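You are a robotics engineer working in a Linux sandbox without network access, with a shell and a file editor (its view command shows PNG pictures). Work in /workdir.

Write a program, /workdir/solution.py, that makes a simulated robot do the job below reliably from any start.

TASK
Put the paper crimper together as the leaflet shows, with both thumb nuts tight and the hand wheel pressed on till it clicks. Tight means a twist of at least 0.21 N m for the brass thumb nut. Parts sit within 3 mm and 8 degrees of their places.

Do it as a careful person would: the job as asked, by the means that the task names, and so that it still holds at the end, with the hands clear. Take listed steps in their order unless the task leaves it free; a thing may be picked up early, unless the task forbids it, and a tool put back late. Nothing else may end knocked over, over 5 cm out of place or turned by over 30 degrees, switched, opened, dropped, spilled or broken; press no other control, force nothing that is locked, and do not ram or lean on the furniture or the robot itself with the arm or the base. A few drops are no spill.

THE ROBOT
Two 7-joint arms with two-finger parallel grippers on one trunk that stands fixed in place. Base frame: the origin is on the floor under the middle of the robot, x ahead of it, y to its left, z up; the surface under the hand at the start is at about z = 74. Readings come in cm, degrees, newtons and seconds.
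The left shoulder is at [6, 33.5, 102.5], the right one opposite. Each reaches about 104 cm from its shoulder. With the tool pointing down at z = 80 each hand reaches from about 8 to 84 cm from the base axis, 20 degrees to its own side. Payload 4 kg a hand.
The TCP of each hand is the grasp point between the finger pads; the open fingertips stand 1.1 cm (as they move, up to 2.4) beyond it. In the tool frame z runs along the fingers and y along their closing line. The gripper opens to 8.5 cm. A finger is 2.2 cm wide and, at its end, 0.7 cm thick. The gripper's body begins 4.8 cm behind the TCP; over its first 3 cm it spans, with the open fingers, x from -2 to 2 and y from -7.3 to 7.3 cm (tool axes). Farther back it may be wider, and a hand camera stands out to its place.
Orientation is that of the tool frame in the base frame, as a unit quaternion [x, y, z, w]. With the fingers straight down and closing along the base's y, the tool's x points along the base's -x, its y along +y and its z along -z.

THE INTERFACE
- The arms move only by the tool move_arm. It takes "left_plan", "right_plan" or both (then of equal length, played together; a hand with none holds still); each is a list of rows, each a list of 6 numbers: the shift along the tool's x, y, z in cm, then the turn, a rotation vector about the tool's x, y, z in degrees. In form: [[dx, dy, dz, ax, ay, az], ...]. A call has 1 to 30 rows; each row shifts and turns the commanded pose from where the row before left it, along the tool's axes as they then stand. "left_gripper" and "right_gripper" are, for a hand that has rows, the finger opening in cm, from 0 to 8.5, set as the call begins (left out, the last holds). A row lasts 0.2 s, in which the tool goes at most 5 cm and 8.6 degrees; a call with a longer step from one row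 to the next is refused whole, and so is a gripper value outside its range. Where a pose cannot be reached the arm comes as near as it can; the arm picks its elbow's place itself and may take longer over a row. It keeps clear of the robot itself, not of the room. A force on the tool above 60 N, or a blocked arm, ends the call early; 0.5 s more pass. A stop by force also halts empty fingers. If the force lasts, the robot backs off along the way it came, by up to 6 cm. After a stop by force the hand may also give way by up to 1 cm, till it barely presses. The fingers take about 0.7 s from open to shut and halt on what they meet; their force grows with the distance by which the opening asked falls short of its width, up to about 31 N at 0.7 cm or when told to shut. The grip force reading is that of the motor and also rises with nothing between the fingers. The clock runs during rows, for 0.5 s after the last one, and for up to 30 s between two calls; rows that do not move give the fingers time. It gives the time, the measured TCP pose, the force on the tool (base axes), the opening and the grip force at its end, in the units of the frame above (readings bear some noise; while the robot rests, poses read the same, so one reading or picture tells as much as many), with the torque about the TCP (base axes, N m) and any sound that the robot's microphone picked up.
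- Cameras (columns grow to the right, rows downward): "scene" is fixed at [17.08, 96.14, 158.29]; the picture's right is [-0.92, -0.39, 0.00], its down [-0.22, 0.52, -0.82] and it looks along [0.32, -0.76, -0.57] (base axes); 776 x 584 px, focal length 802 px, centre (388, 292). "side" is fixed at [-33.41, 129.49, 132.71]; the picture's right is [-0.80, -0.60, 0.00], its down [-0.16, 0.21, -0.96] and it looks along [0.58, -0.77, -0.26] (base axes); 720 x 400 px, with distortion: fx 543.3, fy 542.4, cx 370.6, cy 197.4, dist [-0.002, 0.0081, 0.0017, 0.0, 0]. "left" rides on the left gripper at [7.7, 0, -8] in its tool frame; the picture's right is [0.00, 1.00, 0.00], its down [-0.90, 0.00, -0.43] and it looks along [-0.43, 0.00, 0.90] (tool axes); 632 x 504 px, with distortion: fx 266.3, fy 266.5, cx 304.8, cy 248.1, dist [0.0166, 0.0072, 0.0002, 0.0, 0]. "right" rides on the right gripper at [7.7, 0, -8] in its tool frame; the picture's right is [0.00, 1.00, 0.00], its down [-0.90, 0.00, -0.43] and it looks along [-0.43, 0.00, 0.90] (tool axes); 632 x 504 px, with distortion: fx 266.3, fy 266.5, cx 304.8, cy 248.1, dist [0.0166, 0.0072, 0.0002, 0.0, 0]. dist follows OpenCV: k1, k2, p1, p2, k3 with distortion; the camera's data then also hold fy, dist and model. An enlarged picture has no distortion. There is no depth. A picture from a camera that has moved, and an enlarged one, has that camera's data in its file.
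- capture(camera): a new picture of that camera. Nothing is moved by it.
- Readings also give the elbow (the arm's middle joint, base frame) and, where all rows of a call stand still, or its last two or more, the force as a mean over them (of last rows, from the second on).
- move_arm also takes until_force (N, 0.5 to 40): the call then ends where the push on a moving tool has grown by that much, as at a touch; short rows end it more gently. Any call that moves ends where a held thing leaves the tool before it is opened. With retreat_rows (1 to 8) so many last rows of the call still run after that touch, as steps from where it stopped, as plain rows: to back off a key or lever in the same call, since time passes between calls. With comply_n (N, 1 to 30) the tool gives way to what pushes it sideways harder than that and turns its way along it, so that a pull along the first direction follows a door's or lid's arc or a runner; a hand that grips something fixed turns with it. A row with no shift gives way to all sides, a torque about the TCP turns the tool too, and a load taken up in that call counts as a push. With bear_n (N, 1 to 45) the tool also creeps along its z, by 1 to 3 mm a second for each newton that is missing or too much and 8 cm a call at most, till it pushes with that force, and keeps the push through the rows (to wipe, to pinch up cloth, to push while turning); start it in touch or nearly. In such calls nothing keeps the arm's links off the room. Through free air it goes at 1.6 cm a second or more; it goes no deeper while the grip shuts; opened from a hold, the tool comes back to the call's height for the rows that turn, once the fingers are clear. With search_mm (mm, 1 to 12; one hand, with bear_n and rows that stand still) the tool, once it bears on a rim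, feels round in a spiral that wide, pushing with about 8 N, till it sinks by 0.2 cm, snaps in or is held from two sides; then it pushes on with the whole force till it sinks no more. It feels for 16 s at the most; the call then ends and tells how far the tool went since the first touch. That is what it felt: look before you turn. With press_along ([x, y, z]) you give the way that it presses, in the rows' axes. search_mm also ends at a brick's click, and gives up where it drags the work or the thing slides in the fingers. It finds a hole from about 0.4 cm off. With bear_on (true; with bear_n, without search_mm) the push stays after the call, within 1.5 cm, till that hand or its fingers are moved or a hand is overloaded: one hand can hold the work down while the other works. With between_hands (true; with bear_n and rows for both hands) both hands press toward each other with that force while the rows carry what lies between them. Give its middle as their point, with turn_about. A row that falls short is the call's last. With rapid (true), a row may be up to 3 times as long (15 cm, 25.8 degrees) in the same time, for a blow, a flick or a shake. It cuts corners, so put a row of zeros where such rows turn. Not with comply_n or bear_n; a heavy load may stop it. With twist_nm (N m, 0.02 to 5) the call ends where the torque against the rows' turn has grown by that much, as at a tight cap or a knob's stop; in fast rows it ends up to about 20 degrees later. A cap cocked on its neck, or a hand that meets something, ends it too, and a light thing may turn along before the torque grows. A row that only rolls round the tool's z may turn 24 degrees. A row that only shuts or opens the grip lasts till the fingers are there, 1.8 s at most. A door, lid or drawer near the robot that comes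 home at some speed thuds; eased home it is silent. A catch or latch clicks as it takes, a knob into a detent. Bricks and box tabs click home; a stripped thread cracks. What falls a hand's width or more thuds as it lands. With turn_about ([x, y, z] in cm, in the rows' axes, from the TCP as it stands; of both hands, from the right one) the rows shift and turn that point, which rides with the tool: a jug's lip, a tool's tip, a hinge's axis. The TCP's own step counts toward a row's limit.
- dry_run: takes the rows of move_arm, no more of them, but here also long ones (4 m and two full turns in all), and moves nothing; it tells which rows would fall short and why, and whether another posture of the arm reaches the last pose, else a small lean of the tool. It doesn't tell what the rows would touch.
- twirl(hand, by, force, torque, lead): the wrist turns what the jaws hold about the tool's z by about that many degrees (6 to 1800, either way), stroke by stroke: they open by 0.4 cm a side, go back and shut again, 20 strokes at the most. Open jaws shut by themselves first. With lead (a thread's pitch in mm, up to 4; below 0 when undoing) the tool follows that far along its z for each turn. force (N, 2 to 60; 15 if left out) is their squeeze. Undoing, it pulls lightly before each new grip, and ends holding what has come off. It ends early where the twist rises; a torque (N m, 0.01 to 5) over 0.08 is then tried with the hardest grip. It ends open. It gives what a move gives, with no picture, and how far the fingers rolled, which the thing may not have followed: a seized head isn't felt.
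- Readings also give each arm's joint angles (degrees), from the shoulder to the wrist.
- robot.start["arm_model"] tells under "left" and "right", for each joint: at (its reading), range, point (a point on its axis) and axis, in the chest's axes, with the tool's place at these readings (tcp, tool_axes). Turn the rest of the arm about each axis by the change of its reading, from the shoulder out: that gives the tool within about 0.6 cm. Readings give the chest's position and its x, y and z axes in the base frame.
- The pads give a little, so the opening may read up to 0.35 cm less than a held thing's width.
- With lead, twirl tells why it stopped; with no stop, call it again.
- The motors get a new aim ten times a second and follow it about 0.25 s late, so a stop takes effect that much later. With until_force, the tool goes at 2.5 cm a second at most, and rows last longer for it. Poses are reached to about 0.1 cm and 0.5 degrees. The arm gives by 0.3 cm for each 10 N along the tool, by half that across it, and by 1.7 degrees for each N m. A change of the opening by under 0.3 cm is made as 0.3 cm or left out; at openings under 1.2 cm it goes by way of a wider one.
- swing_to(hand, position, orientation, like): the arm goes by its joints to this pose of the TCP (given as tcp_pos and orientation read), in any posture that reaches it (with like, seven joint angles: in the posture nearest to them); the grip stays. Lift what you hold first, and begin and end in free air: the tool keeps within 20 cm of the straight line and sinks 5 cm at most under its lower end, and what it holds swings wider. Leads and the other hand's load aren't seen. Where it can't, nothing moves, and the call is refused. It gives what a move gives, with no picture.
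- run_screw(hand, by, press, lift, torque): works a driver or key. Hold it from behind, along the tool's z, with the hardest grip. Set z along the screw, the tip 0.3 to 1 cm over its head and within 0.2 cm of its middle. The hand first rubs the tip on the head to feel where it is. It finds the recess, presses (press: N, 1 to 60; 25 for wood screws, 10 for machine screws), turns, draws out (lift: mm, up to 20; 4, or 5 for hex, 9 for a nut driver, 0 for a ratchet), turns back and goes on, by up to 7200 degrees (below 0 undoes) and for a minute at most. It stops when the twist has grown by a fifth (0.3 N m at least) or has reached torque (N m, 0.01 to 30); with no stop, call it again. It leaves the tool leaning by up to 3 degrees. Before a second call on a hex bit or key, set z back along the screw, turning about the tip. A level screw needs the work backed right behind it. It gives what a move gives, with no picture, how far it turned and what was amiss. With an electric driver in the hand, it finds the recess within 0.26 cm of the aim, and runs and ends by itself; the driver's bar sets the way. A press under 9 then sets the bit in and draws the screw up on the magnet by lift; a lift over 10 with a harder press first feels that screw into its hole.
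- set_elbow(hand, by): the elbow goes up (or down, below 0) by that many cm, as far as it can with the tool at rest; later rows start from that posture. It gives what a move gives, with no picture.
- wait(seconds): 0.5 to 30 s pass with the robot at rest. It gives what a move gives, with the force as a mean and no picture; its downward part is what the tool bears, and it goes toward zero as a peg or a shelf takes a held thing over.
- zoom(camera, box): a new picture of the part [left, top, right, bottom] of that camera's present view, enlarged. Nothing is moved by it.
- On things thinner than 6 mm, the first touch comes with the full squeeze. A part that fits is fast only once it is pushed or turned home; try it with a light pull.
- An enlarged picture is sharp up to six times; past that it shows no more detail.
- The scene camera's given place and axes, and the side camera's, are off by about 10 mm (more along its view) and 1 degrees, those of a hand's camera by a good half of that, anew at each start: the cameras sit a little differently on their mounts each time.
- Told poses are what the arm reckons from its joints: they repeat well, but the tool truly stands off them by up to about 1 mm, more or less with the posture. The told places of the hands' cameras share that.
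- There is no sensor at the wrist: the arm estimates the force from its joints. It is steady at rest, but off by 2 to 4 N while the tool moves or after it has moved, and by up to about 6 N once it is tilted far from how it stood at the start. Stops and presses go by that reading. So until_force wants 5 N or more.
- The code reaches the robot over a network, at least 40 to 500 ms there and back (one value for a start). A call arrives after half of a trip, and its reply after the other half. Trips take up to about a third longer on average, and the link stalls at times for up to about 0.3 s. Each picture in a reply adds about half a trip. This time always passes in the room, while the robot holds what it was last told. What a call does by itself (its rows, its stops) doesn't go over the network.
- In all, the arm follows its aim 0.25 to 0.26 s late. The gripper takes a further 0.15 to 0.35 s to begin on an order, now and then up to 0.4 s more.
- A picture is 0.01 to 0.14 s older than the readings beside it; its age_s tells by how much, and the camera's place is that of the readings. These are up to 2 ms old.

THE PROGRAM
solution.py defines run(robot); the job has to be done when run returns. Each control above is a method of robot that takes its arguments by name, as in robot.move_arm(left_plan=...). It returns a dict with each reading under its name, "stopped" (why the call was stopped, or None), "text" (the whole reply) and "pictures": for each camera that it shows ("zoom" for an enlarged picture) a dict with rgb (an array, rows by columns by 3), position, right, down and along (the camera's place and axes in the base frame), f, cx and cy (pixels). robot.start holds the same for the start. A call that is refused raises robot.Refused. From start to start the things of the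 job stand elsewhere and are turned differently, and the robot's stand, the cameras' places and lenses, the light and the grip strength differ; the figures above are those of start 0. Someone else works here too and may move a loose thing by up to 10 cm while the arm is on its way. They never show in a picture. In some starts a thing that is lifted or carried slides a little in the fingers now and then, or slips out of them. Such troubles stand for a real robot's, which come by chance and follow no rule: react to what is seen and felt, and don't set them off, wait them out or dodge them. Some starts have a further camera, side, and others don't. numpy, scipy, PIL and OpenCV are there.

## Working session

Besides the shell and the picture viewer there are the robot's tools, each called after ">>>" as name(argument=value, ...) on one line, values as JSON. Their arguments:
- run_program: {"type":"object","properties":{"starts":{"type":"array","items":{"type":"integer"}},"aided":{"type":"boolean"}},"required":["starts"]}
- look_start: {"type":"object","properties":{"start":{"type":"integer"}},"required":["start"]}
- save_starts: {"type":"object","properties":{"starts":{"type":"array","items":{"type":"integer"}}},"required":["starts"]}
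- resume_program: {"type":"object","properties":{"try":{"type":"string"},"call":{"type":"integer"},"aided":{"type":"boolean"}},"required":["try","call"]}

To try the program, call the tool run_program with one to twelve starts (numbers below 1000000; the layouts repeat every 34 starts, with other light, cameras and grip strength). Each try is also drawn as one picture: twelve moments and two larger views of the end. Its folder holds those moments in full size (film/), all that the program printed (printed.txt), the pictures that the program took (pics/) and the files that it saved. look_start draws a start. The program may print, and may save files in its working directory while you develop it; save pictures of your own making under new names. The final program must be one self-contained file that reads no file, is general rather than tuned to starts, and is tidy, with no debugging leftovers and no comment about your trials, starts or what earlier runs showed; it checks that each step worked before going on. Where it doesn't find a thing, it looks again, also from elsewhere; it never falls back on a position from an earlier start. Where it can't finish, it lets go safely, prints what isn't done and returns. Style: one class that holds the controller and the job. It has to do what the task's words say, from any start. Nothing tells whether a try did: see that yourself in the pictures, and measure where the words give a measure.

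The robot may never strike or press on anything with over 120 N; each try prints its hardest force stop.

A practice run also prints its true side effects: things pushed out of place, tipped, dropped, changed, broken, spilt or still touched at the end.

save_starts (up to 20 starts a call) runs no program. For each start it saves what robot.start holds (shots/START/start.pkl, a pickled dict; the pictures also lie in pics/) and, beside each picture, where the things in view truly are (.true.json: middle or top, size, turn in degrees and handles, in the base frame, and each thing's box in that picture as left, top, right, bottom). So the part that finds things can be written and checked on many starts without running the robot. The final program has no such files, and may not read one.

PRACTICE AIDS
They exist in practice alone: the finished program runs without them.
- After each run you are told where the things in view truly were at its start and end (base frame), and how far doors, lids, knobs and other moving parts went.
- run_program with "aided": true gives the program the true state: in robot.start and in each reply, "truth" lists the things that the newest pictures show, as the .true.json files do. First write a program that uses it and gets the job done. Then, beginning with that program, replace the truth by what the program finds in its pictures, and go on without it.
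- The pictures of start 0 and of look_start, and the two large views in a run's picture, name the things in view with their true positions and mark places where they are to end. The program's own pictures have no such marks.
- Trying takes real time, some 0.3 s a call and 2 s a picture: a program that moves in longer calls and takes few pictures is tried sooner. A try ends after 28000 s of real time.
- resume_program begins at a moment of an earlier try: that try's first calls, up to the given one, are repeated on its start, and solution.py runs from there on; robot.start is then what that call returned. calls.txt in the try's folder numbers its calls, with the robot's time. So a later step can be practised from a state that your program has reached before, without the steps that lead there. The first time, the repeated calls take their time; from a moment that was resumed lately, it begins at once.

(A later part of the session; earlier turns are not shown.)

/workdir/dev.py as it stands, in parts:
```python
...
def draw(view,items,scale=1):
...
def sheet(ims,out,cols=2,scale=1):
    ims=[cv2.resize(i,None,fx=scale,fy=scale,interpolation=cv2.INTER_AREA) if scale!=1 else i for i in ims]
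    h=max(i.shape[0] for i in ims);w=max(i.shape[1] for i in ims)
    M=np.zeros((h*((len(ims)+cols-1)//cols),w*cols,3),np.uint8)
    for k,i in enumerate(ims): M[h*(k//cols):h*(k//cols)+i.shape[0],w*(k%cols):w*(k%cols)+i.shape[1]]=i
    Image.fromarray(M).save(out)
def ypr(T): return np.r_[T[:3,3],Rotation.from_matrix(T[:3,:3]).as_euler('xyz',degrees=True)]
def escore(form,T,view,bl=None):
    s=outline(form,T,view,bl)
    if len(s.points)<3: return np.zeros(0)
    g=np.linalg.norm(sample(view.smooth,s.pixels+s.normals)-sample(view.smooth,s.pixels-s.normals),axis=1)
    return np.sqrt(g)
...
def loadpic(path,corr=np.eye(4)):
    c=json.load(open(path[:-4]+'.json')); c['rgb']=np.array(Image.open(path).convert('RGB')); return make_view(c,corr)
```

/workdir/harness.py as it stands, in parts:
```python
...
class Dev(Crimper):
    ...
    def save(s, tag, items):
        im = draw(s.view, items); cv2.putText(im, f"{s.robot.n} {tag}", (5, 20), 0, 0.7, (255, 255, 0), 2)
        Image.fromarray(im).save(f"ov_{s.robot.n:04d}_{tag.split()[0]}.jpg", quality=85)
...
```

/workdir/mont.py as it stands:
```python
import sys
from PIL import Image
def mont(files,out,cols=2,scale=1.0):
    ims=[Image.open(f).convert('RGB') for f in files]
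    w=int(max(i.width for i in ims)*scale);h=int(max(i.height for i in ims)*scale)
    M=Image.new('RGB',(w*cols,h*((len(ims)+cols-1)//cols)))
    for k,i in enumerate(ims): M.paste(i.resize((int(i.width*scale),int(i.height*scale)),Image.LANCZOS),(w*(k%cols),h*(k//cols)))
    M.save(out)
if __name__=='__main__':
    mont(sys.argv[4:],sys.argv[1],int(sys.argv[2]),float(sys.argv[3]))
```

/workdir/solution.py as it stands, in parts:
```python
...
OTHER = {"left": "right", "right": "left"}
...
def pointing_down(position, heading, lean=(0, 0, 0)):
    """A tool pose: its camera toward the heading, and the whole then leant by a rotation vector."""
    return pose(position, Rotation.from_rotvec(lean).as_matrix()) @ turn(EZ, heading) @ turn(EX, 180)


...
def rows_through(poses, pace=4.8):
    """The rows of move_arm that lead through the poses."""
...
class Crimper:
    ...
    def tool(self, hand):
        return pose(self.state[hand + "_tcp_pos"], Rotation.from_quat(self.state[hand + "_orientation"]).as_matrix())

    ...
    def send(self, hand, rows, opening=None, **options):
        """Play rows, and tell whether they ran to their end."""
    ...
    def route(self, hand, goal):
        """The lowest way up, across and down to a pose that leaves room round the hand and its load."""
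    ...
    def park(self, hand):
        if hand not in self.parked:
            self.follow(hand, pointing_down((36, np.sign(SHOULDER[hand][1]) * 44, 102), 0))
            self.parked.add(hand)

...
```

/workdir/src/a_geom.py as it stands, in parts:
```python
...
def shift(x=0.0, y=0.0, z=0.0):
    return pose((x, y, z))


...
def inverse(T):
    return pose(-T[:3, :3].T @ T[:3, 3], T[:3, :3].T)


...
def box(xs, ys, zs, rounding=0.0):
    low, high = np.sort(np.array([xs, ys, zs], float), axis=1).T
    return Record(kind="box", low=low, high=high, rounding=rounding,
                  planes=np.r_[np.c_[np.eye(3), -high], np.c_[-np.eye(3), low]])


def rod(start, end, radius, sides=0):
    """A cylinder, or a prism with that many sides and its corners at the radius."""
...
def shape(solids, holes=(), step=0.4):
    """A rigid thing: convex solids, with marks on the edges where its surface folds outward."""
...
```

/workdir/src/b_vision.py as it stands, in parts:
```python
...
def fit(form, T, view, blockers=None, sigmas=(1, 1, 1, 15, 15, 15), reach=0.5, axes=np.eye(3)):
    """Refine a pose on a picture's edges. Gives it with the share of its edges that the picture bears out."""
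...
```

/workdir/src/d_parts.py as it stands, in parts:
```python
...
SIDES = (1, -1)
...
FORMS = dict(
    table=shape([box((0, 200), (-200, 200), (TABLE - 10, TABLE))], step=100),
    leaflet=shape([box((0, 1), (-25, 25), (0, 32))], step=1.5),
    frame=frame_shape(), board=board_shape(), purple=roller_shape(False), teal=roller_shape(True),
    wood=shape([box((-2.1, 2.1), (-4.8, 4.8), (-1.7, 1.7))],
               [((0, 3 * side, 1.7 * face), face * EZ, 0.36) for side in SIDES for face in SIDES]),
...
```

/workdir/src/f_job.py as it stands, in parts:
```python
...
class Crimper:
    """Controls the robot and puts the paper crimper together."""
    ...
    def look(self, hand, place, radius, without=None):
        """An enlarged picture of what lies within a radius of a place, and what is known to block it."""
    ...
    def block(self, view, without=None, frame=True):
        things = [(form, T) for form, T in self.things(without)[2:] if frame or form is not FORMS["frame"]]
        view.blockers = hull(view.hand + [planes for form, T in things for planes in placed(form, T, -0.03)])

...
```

View /workdir/v/a.png

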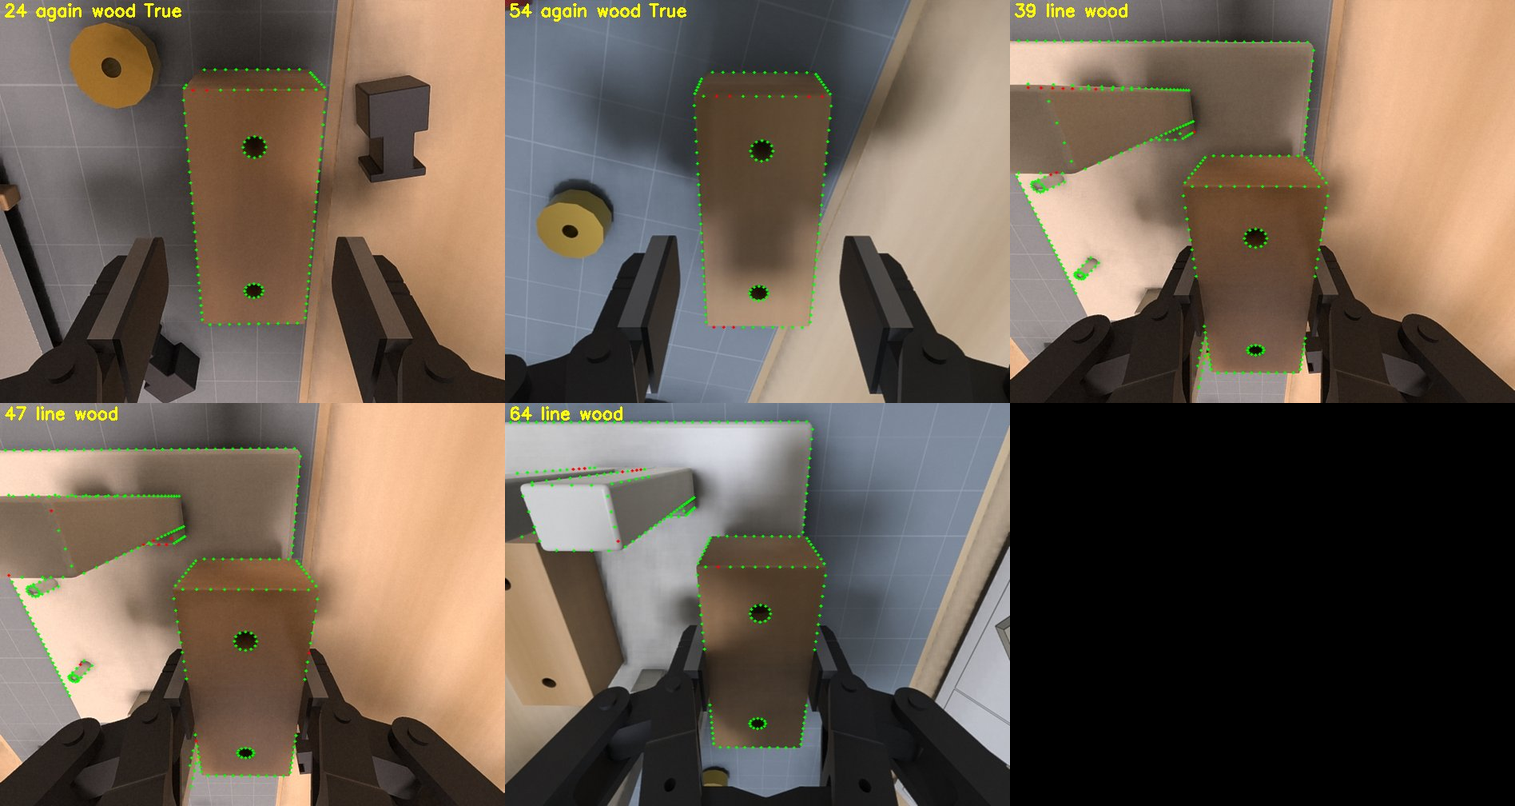

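```bash
cd /workdir; cat >> dev.py <<'E'
class FakeRobot:
    def __init__(s,start,pic): s.start,s.pic=start,pic
    def zoom(s,**k): return {'pictures':{'zoom':s.pic}}
def rundir(r): return r if '/' in r else glob.glob(f'/workdir/runs/{r}*')[0]
def load_look(r,n):
    d=rundir(r); looks=sorted(glob.glob(d+'/look_*.pkl')); pics=sorted(glob.glob(d+'/pics/*_zoom.png'),key=lambda f:int(os.path.basename(f).split('_')[0]))[-len(looks):]
    i=looks.index(f'{d}/look_{n:04d}.pkl'); snap,state,hand,a,k=pickle.load(open(looks[i],'rb'))
    c=json.load(open(pics[i][:-4]+'.json')); c['rgb']=np.array(Image.open(pics[i]).convert('RGB'))
    job=Crimper(FakeRobot(state,c)); job.__dict__.update({k:v for k,v in pickle.loads(snap).items() if k[0]!='_'})
    a=[next((p for p in job.parts if np.allclose(p.T,x.T)),None) if isinstance(x,Record) else x for x in a]
    job.args=a
    return job,hand,job.look(hand,*a,**k)
E
python3 - <<'E'
from dev import *
j,h,a=load_look('009',64); j2,h2,b=load_look('009',39)
a=Image.fromarray(a.rgb.astype(np.uint8)); b=Image.fromarray(b.rgb.astype(np.uint8))
c=Image.open('runs/009_start0/film/11_175s.png'); print(c.size)
M=Image.new('RGB',(1800,900))
M.paste(a.crop((0,150,200,500)).resize((514,900),Image.LANCZOS),(0,0))
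M.paste(b.crop((0,180,150,400)).resize((600,880),Image.LANCZOS),(520,0))
w,h=c.size
M.paste(c.crop((int(w*.38),int(h*.45),int(w*.6),int(h*.7))).resize((680,580),Image.LANCZOS),(1120,0))
M.save('v/a.png')
E
```

```text
(640, 400)
```

View /workdir/v/a.png

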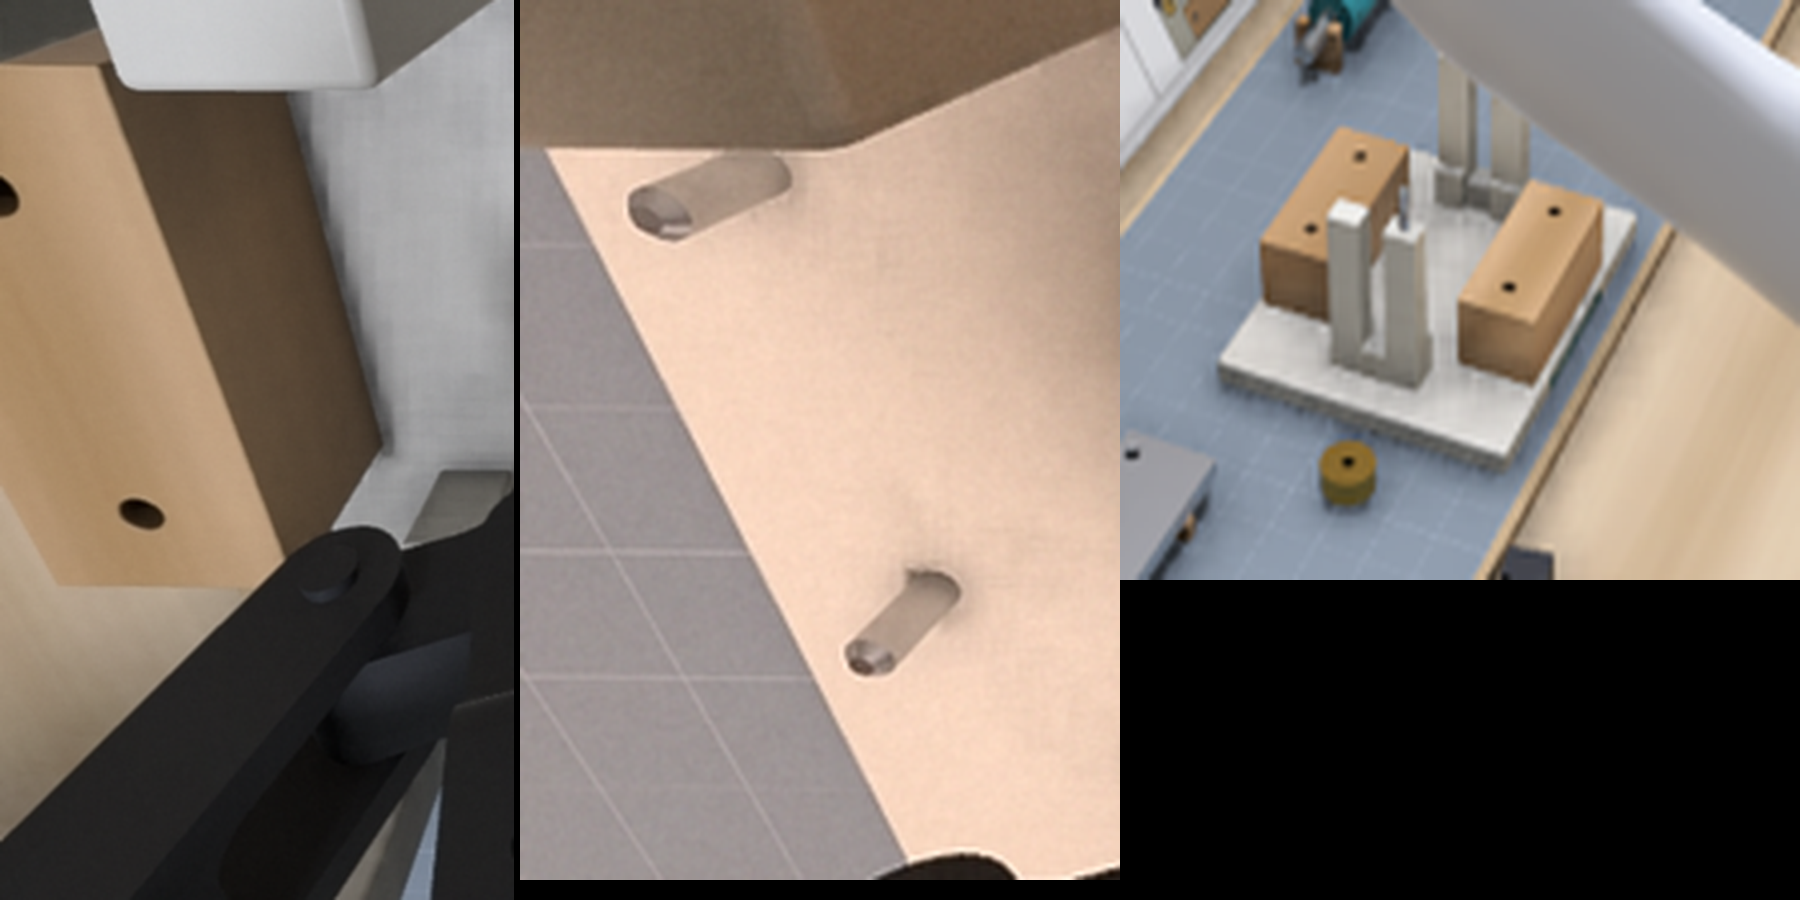

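```bash
cd /workdir; python3 - <<'E'
from dev import *
j,h,v=load_look('009',64)
j.block(v,frame=False)
F,q=fit(FORMS['frame'],j.frame,v,v.blockers,(1,1,1,.1,.1,1),.35); print(ypr(F),q)
p=[p for p in j.parts if p.seat][0]; j.block(v,p)
for dz in (0,.4):
    W,q=fit(FORMS['wood'],shift(z=dz)@p.T,v,v.blockers,(.05,.1,1,.1,.1,1),.3); print(ypr(inverse(F)@W),q)
ims=[draw(v,[(FORMS['wood'],W,v.blockers)])]
for n in (5,7,9,18):
    j,h,v=load_look('009',n); ims.append(v.rgb.astype(np.uint8))
sheet(ims,'v/a.png',3)
E
```

```text
[64.516 -6.588 75.074 -0.051 -0.026  0.154] 0.5682849884033203
[-5.437  0.029  2.904  0.042  0.032  0.598] 0.5
[-5.549 -0.038  2.825  0.053  0.058 -0.3  ] 0.982666015625
```

View /workdir/v/a.png

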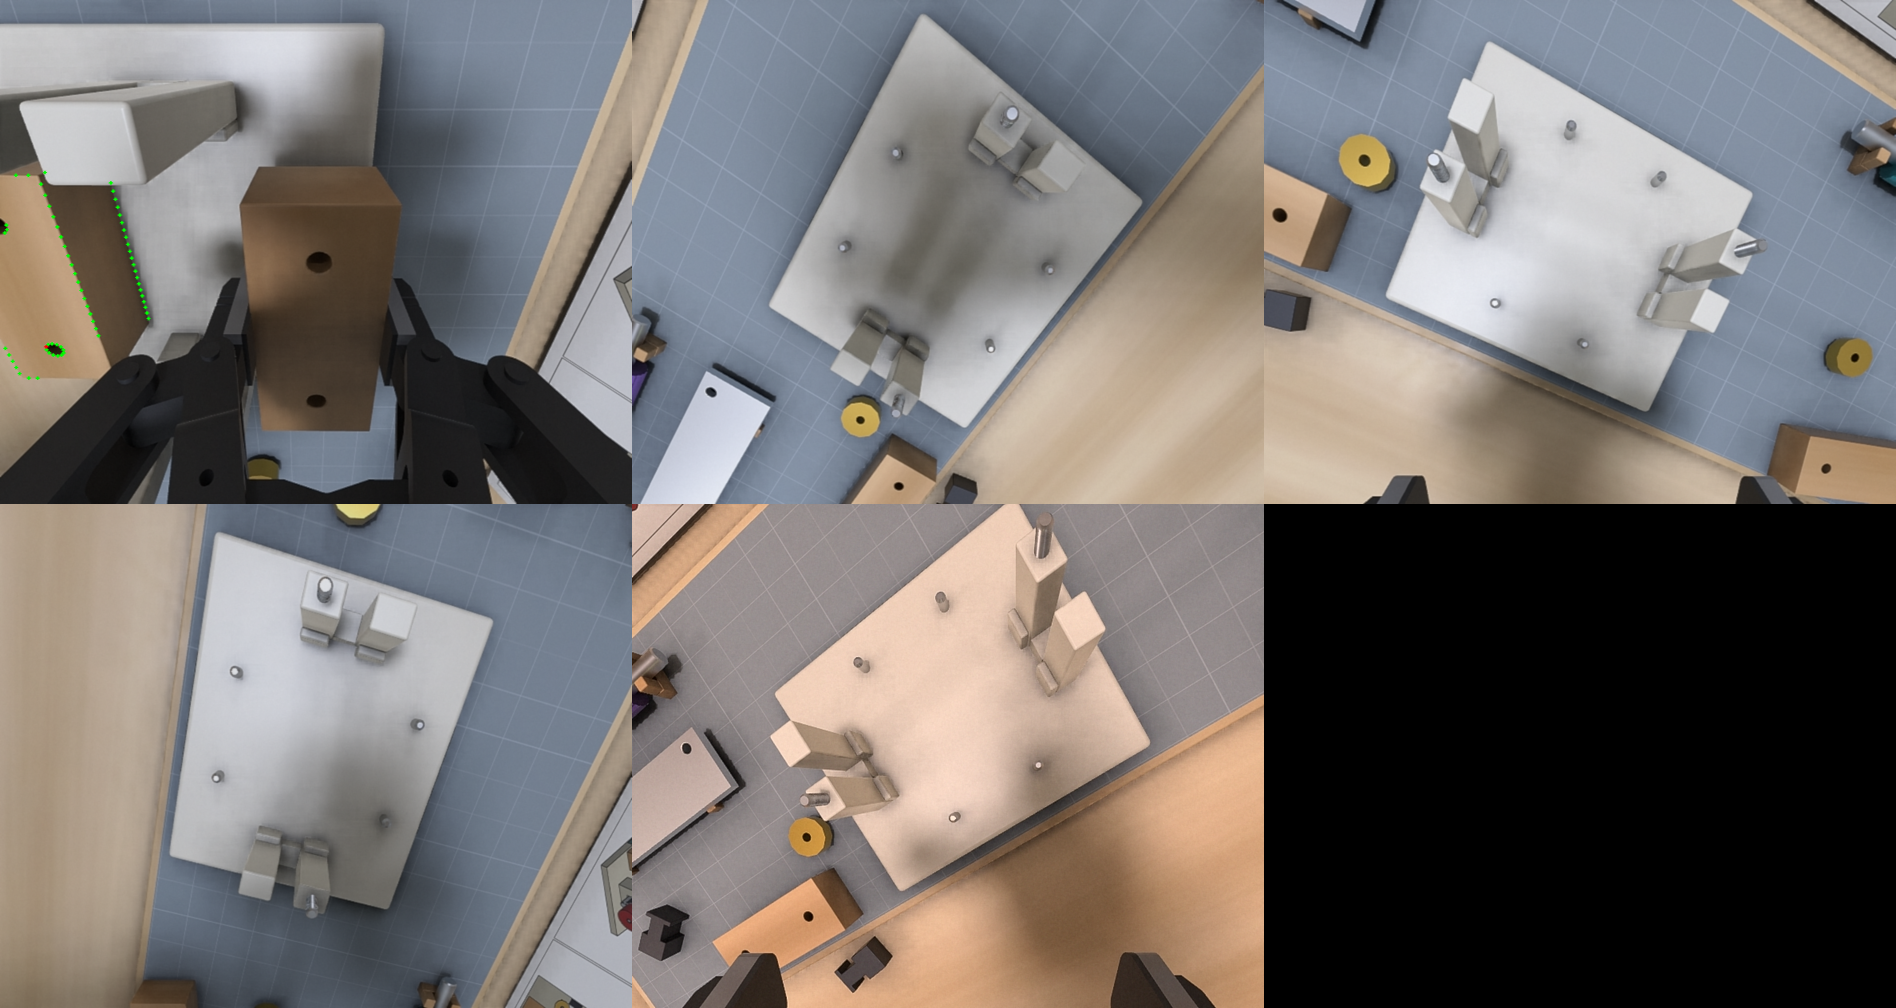

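```bash
cd /workdir; ls runs/00[5-7]_start0/pics/*zoom.png | wc -l; python3 mont.py v/a.png 8 0.38 runs/00[3567]_start0/pics/*zoom.png; ls runs/00[3567]_start0/pics/*zoom.png | sed 's/_start0.pics//;s/runs.//;s/_zoom.png//' | tr '\n' ' '
```

```text
38
003/005 003/006 003/007 003/008 003/009 005/005 005/006 005/007 005/008 005/009 005/010 005/011 005/012 005/013 005/015 005/016 005/017 006/006 006/010 006/015 006/020 006/025 006/030 006/034 006/039 006/044 006/049 006/054 006/058 006/065 006/070 006/075 006/079 006/084 006/089 006/094 006/098 007/013 007/020 007/028 007/036 007/041 007/046 
```

View /workdir/v/a.png

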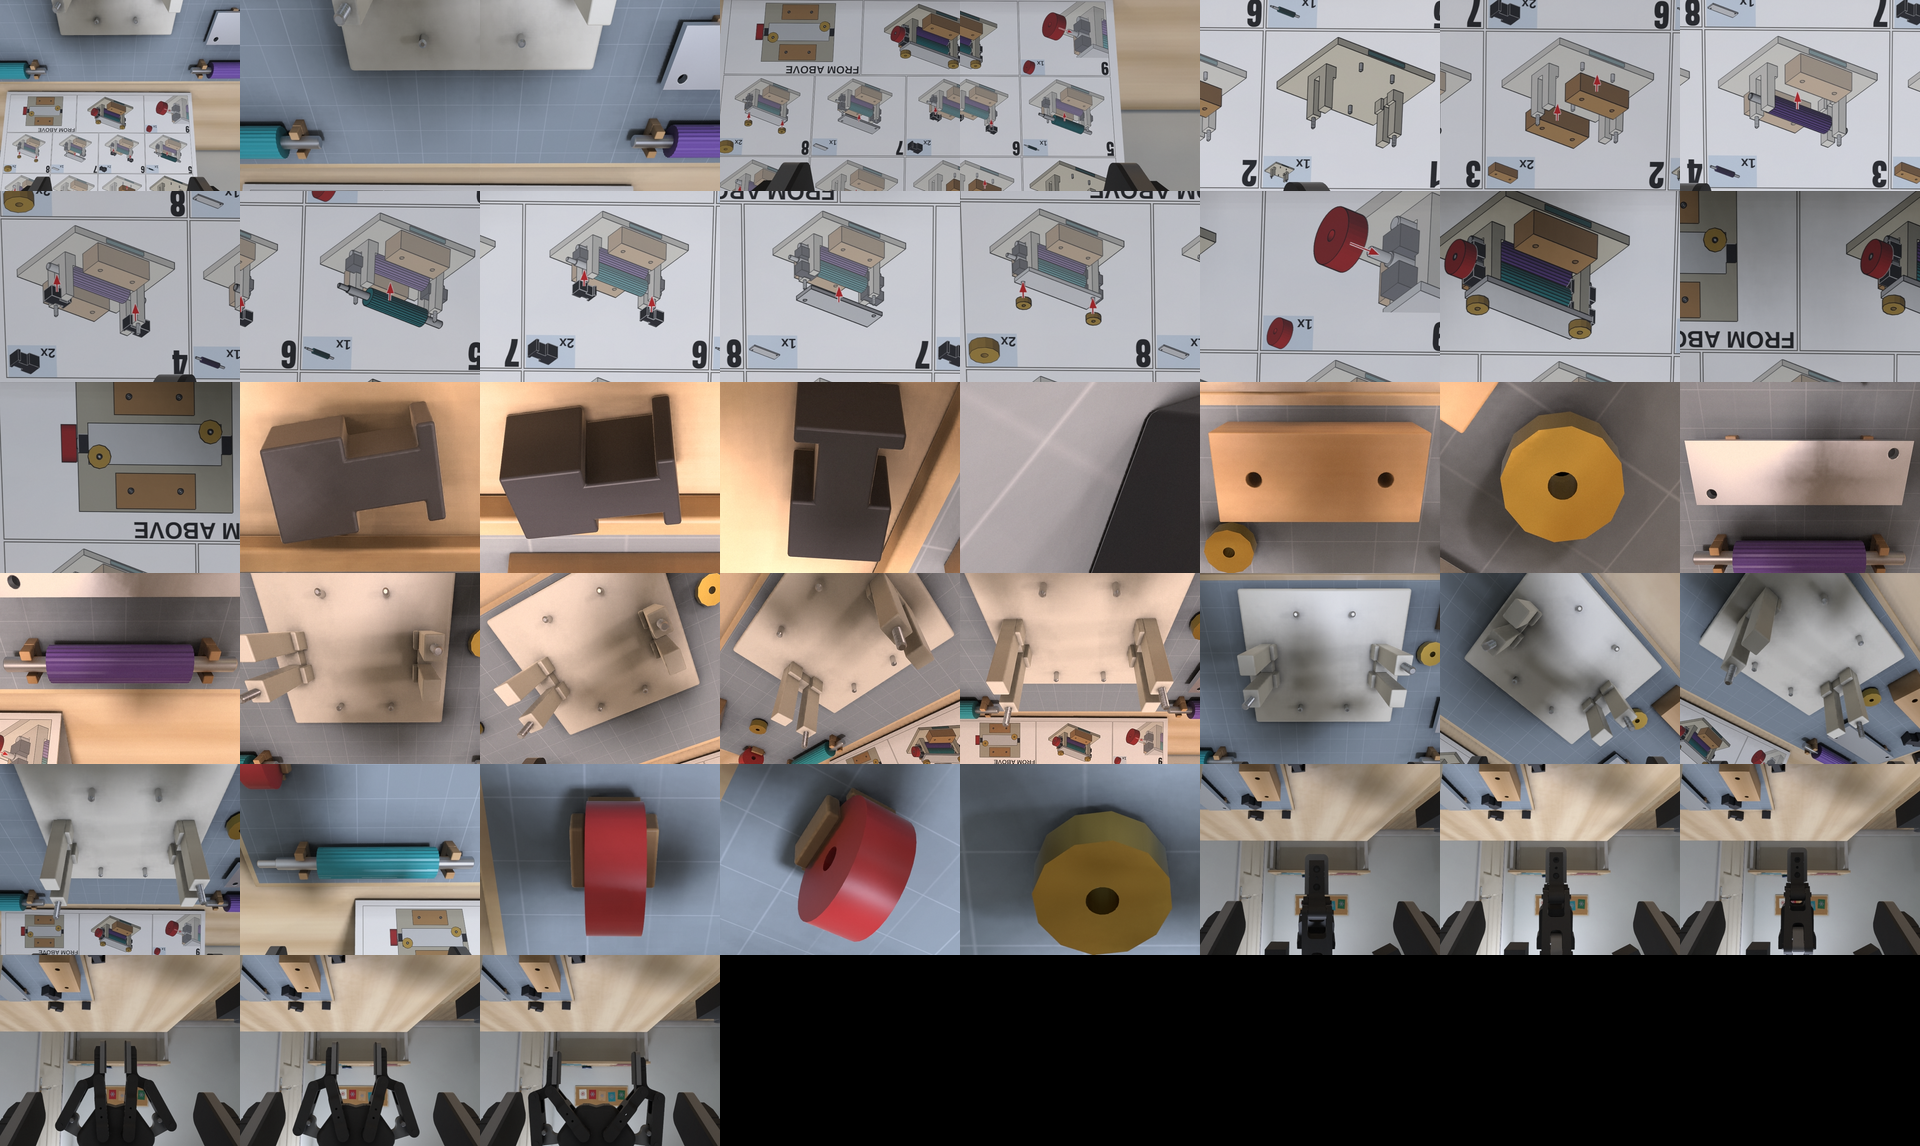

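```bash
cd /workdir; export OMP_NUM_THREADS=1 OPENBLAS_NUM_THREADS=1; cat > t14.py <<'E'
from dev import *
def make(D):
    t=1.0
    solids = [box((-8, 8), (-9.3, 9.3), (t-D['th'], t), D['rp'])]
    for side in SIDES:
        solids += [rod((-D['sx']* side, D['sy'] * side, t+7), (-D['sx'] * side, D['sy'] * side, t+D['stud']), 0.3),
                   box((-0.7, 0.7), (D['y0'] * side, D['y1'] * side), (0.5, t+D['floor']),D['rq'])]
        for face in SIDES:
            solids += [box((D['x0'] * face, D['x1'] * face), (D['y0'] * side, D['y1'] * side), (0.5, t+D['post']), D['rq']),
                       box((D['lx0'] * face, D['lx1'] * face), (D['ly'] * side, (D['y0']+.1) * side), (0.5, t+D['ledge']),D['rq']),
                       rod((5.5 * face, 3 * side, 0.5), (5.5 * face, 3 * side, t+D['peg']), 0.3)]
    return shape(solids,step=.3)
D=dict(th=1.2,rp=.1,rq=.09,sx=1.52,sy=6.7,stud=9.6,y0=6,y1=7.4,floor=1.55,x0=.64,x1=2.39,post=7.8,lx0=.8,lx1=2.3,ly=5.5,ledge=2.1,peg=1.4)
views=[];Ts=[]
j,h,v=load_look('009',24); C=j.correction; F0=j.frame
for n,h in zip((49,54,58,65,70,75,79,84),'llllrrrr'):
    v=loadpic(f'runs/006_start0/pics/{n:03d}_zoom.png',C['left' if h=='l' else 'right']); views.append(v)
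for n in (5,7,9,16,18,20):
    j,h,v=load_look('009',n); v.camera=v.told@C[h]; views.append(v)
F=make(D)
for v in views:
    T,q=fit(F,F0,v,None,(2,2,2,3,3,3),1.0); T,q=fit(F,T,v,None,(2,2,2,3,3,3),.3); Ts.append(T)
span=.3
for it in range(6):
    for k in D:
        xs=D[k]+np.linspace(-1,1,9)*span*(0.3 if k[0]=='r' else 1); sc=[]
        for x in xs:
            F=make({**D,k:max(x,0)}); sc.append(np.concatenate([escore(F,T,v) for v,T in zip(views,Ts)]).mean())
        sc=np.convolve(np.pad(sc,1,'edge'),[.25,.5,.25],'valid'); D[k]=round(float(max(xs[np.argmax(sc)],0)),3)
    F=make(D); qs=[]
    for i,v in enumerate(views): Ts[i],q=fit(F,Ts[i],v,None,(2,2,2,3,3,3),.15); qs.append(q)
    span=max(span*.65,.08); print(D,np.mean(qs),flush=True)
for T in Ts: print(ypr(T))
sheet([draw(views[i],[(F,Ts[i])],1.5) for i in (0,3,4,7)],'v/a.png',2)
E
time python3 t14.py
```

```text
{'th': 0.9, 'rp': 0.1, 'rq': 0.068, 'sx': 1.52, 'sy': 6.7, 'stud': 9.6, 'y0': 6.0, 'y1': 7.4, 'floor': 1.475, 'x0': 0.64, 'x1': 2.39, 'post': 7.8, 'lx0': 0.8, 'lx1': 2.375, 'ly': 5.5, 'ledge': 2.1, 'peg': 1.4} 0.7773097498076302
{'th': 0.705, 'rp': 0.1, 'rq': 0.068, 'sx': 1.52, 'sy': 6.7, 'stud': 9.6, 'y0': 6.0, 'y1': 7.4, 'floor': 1.524, 'x0': 0.64, 'x1': 2.39, 'post': 7.849, 'lx0': 0.8, 'lx1': 2.375, 'ly': 5.5, 'ledge': 2.1, 'peg': 1.4} 0.7832600112472262
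{'th': 0.578, 'rp': 0.1, 'rq': 0.078, 'sx': 1.52, 'sy': 6.7, 'stud': 9.632, 'y0': 6.0, 'y1': 7.4, 'floor': 1.524, 'x0': 0.64, 'x1': 2.39, 'post': 7.849, 'lx0': 0.8, 'lx1': 2.375, 'ly': 5.5, 'ledge': 2.1, 'peg': 1.4} 0.7847217811005456
{'th': 0.537, 'rp': 0.1, 'rq': 0.078, 'sx': 1.52, 'sy': 6.7, 'stud': 9.632, 'y0': 6.0, 'y1': 7.4, 'floor': 1.524, 'x0': 0.64, 'x1': 2.39, 'post': 7.849, 'lx0': 0.8, 'lx1': 2.396, 'ly': 5.5, 'ledge': 2.1, 'peg': 1.4} 0.785527725304876
{'th': 0.537, 'rp': 0.1, 'rq': 0.078, 'sx': 1.52, 'sy': 6.7, 'stud': 9.632, 'y0': 6.0, 'y1': 7.4, 'floor': 1.524, 'x0': 0.64, 'x1': 2.39, 'post': 7.849, 'lx0': 0.8, 'lx1': 2.396, 'ly': 5.5, 'ledge': 2.1, 'peg': 1.4} 0.785772659948894
{'th': 0.537, 'rp': 0.1, 'rq': 0.078, 'sx': 1.52, 'sy': 6.7, 'stud': 9.632, 'y0': 6.0, 'y1': 7.4, 'floor': 1.524, 'x0': 0.64, 'x1': 2.39, 'post': 7.849, 'lx0': 0.8, 'lx1': 2.396, 'ly': 5.5, 'ledge': 2.1, 'peg': 1.4} 0.785538341317858
[64.508 -6.525 75.025  0.012  0.055  0.028]
[64.552 -6.544 75.063  0.065  0.035  0.035]
[64.588 -6.525 75.052  0.063 -0.019  0.052]
[64.975 -6.457 74.879  0.043  0.366  0.077]
[64.54  -6.552 75.027 -0.07   0.017  0.125]
[64.53  -6.537 75.069 -0.053  0.101  0.127]
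[64.57  -6.57  75.078  0.017 -0.017  0.122]
[64.541 -6.563 74.972 -0.011  0.003  0.081]
[64.523 -6.529 74.983 -0.332  0.018  0.098]
[64.548 -6.556 74.998 -0.073  0.033  0.054]
[64.513 -6.549 74.994 -0.025  0.019  0.136]
[64.52  -6.584 75.025 -0.016  0.022  0.061]
[64.584 -6.546 75.021 -0.033  0.002 -0.007]
[64.55  -6.617 75.063 -0.145 -0.047  0.004]
real	0m55.123s
user	0m54.751s
sys	0m0.245s
```

View /workdir/v/a.png

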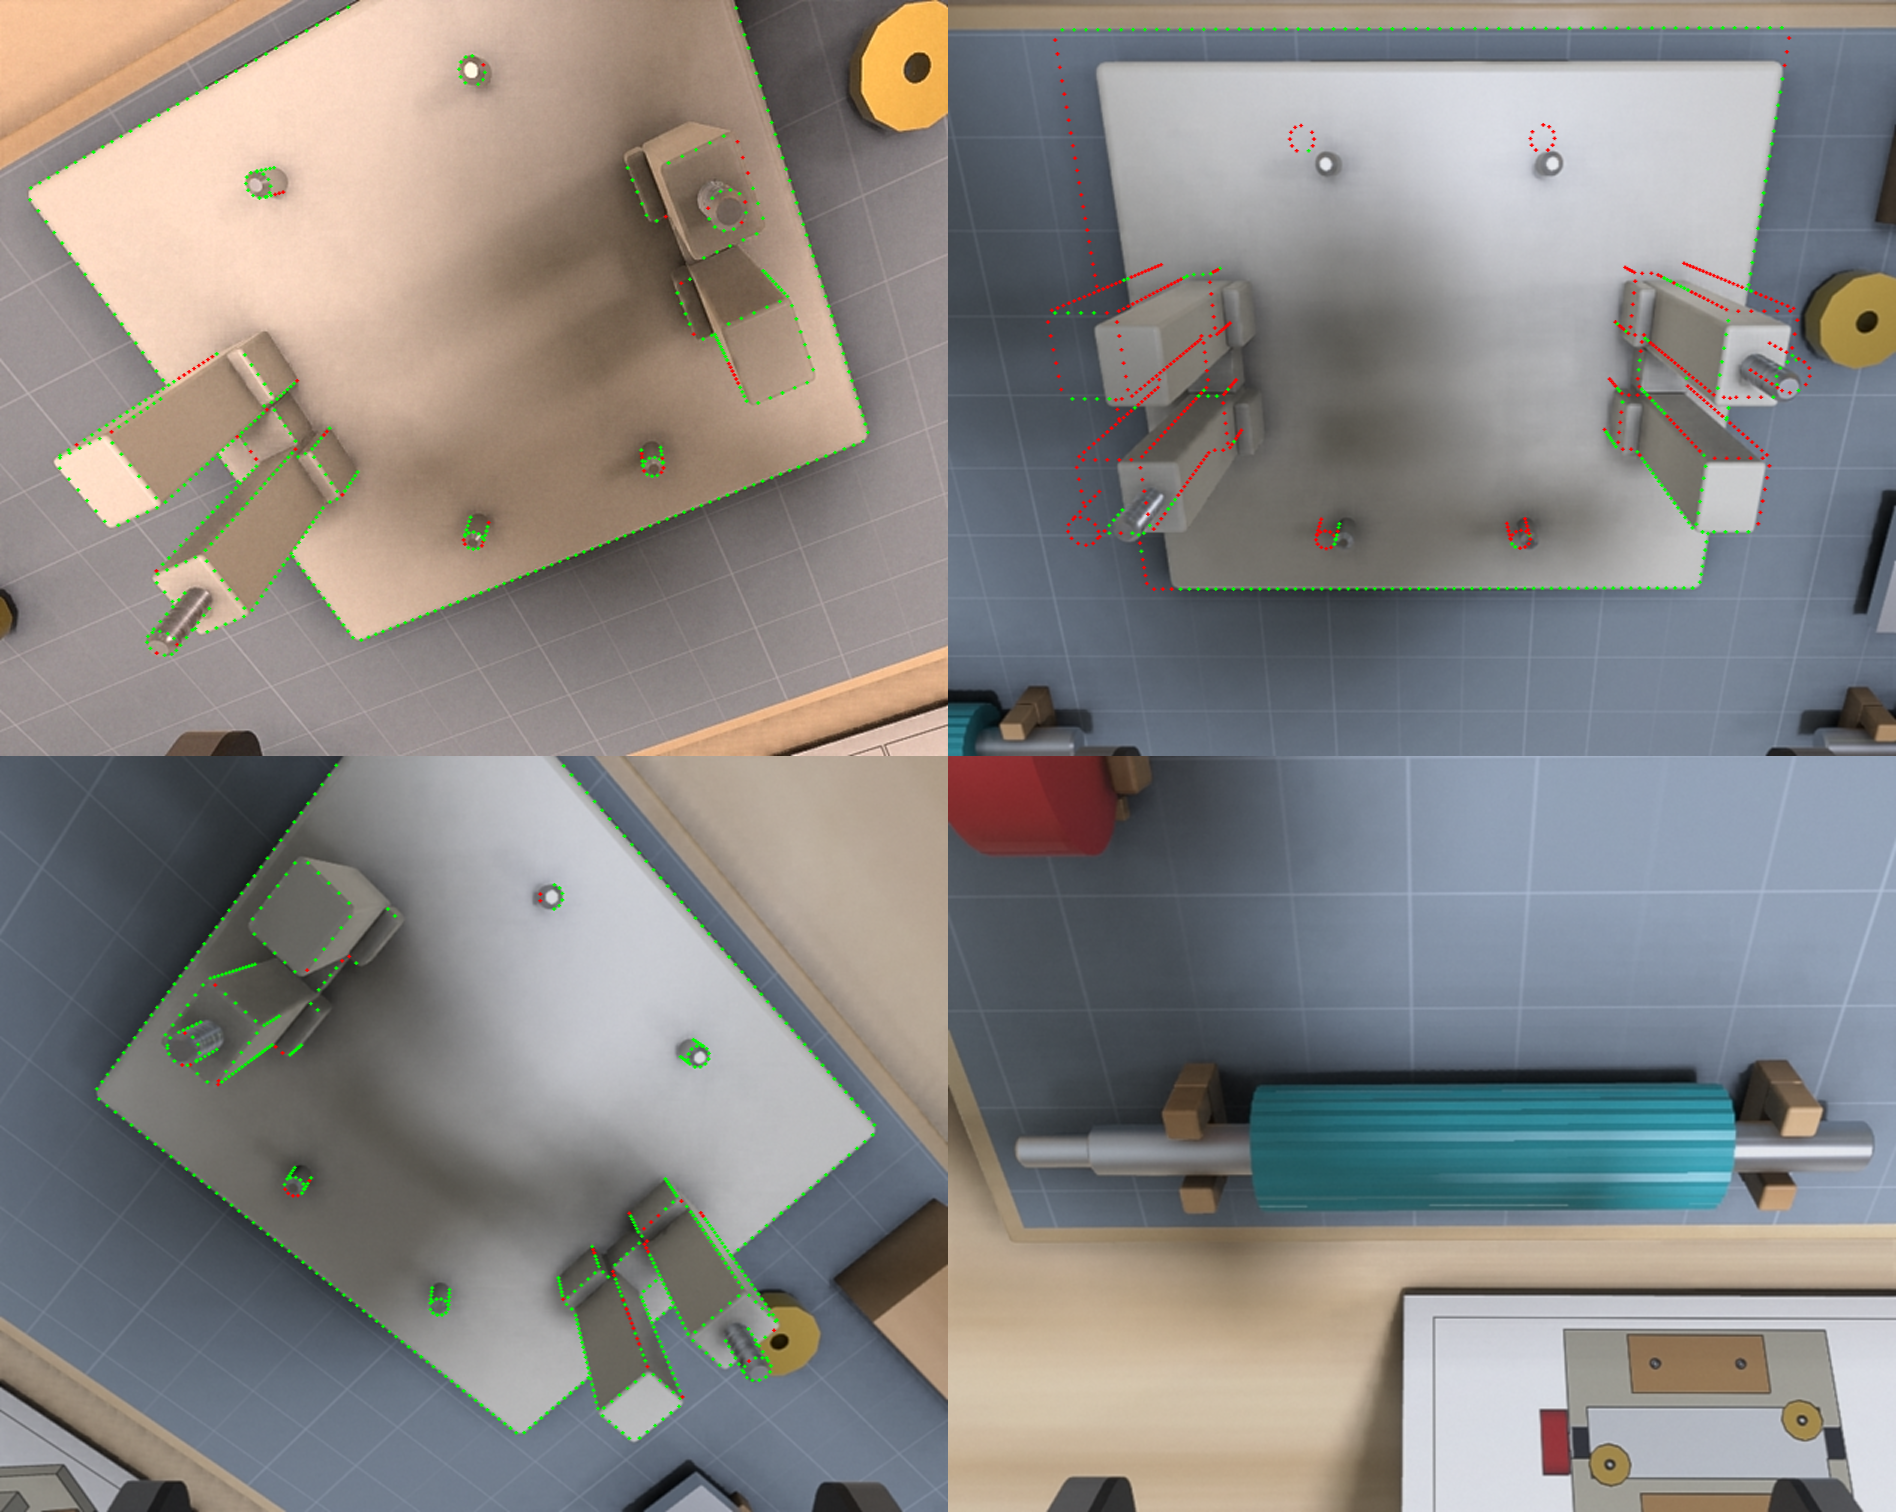

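```bash
cd /workdir; python3 - <<'E'
from PIL import Image
a=Image.open('v/l1.png'); print(a.size)
M=Image.new('RGB',(1900,800))
M.paste(a.crop((0,60,400,370)).resize((1000,775),Image.LANCZOS),(0,0))
import glob,json
for f in ['runs/002_start0/pics/%03d_zoom.png'%i for i in range(1,9)]:
    print(f,{k:v for k,v in json.load(open(f[:-4]+'.json')).items() if k in('position','f')})
b=Image.open('start0/pics/000_scene.png').crop((290,260,450,400)).resize((900,787),Image.LANCZOS); M.paste(b,(1000,0))
M.save('v/a.png')
E
```

```text
(1264, 1008)
runs/002_start0/pics/001_zoom.png {'position': [17.08, 96.14, 158.29], 'f': 1802.0}
runs/002_start0/pics/002_zoom.png {'position': [17.08, 96.14, 158.29], 'f': 4259.3}
runs/002_start0/pics/003_zoom.png {'position': [17.08, 96.14, 158.29], 'f': 4259.3}
runs/002_start0/pics/004_zoom.png {'position': [17.08, 96.14, 158.29], 'f': 3904.3}
runs/002_start0/pics/005_zoom.png {'position': [17.08, 96.14, 158.29], 'f': 3904.3}
runs/002_start0/pics/006_zoom.png {'position': [17.08, 96.14, 158.29], 'f': 3346.6}
runs/002_start0/pics/007_zoom.png {'position': [17.08, 96.14, 158.29], 'f': 3458.6}
runs/002_start0/pics/008_zoom.png {'position': [17.08, 96.14, 158.29], 'f': 3662.1}
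```

View /workdir/v/a.png

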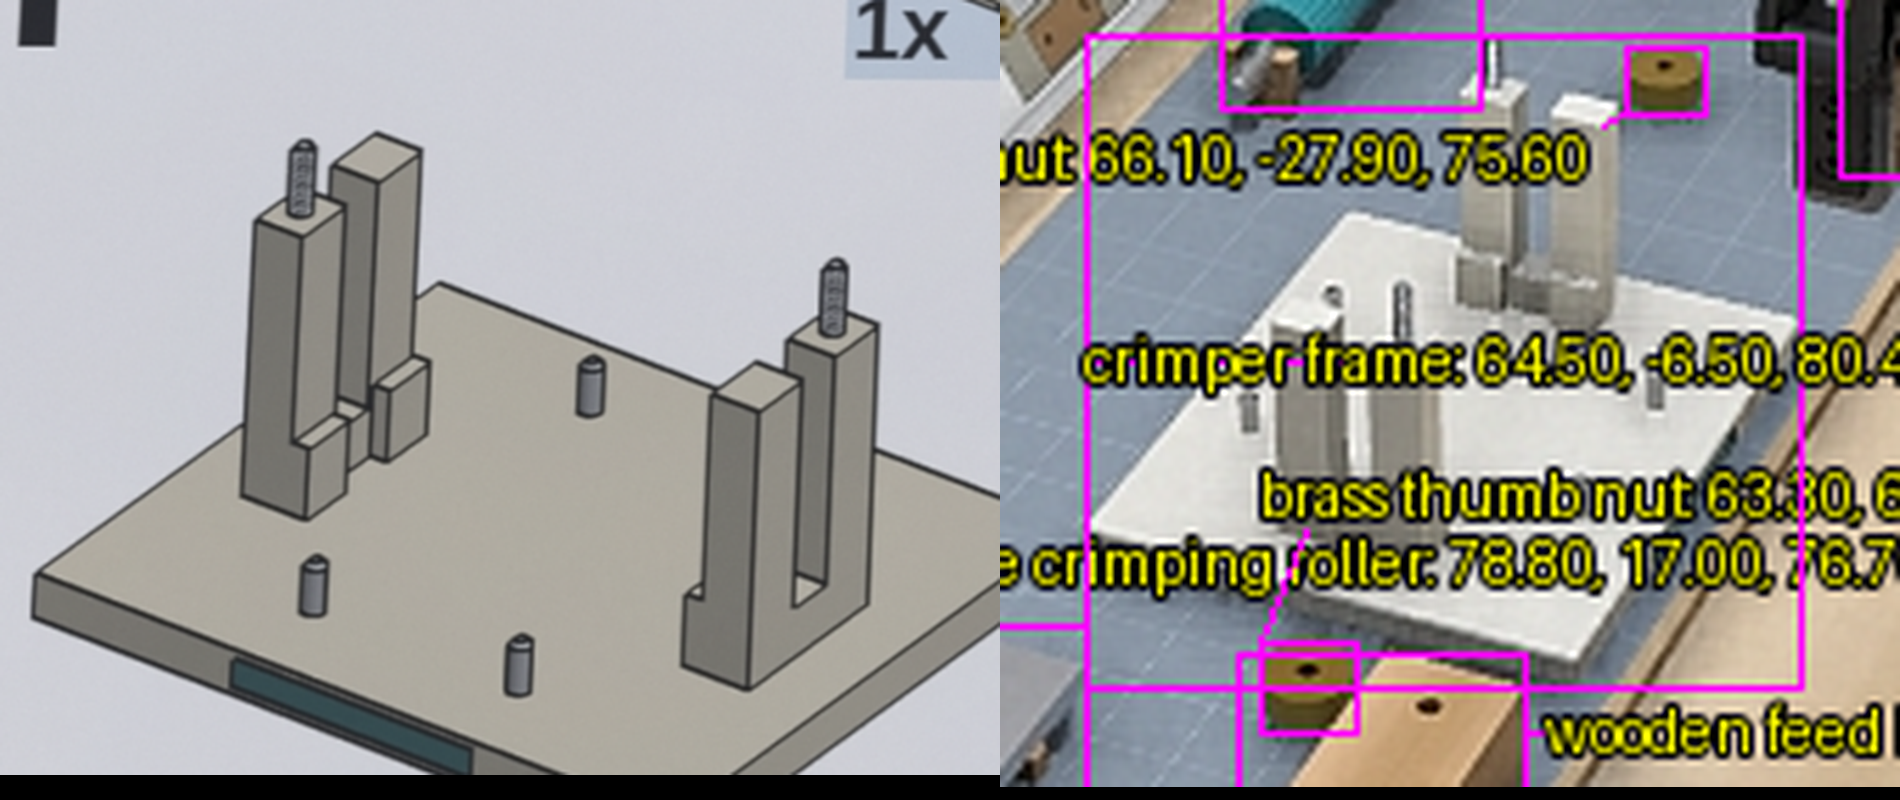

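```bash
cd /workdir; grep -h "stopped in" runs/009_start0/log.txt | cut -c150-700; cat > exp2.py <<'E'

import pickle
def run(robot):
    j=Crimper(robot); out=[]
    for hand,G in (("left",pointing_down((60,5,92),-90)),("right",pointing_down((68,-6,92),0))):
        aim=j.tool(hand)
        j.park(OTHER[hand])
        aim=j.tool(hand)
        def go(poses,**k):
            nonlocal aim
            rows=rows_through([aim]+poses); j.send(hand,rows,**k); aim=poses[-1]
            out.append((hand,aim,j.tool(hand),j.state[hand+"_joint angles"],len(rows),j.state[hand+"_elbow"]))
        go(j.route(hand,G))
        for k in range(3): go([aim]*2)
        for d in [(0,0,-.1)]*3+[(.05,0,0)]*3+[(-.05,0,0)]*3+[(0,.05,0)]*3+[(0,-.05,0)]*3+[(0,0,-.3)]*3+[(0,0,.3)]*2: go([shift(*d)@aim])
        for k in range(3):
            go([shift(z=2)@aim]); go([shift(z=-.2*i)@aim for i in range(1,11)])
        for k in range(3): go([shift(z=.01)@aim]*8)
    print(j.state["text"])
    pickle.dump(out,open("servo.pkl","wb"))
E
cat src/*.py exp2.py > solution.py
```

```text
left hand): the force on the tool changed by as much as was asked; the commanded pose now lies on the row's line, as far along as the tool got {"left joints allow a turn about the tool's z of": [140.0, -240.0], 'stopped in row 8 (left hand)': "the force on the tool changed by as much as was asked; the commanded pose now lies on the row's line, as far along as the tool got"}
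```

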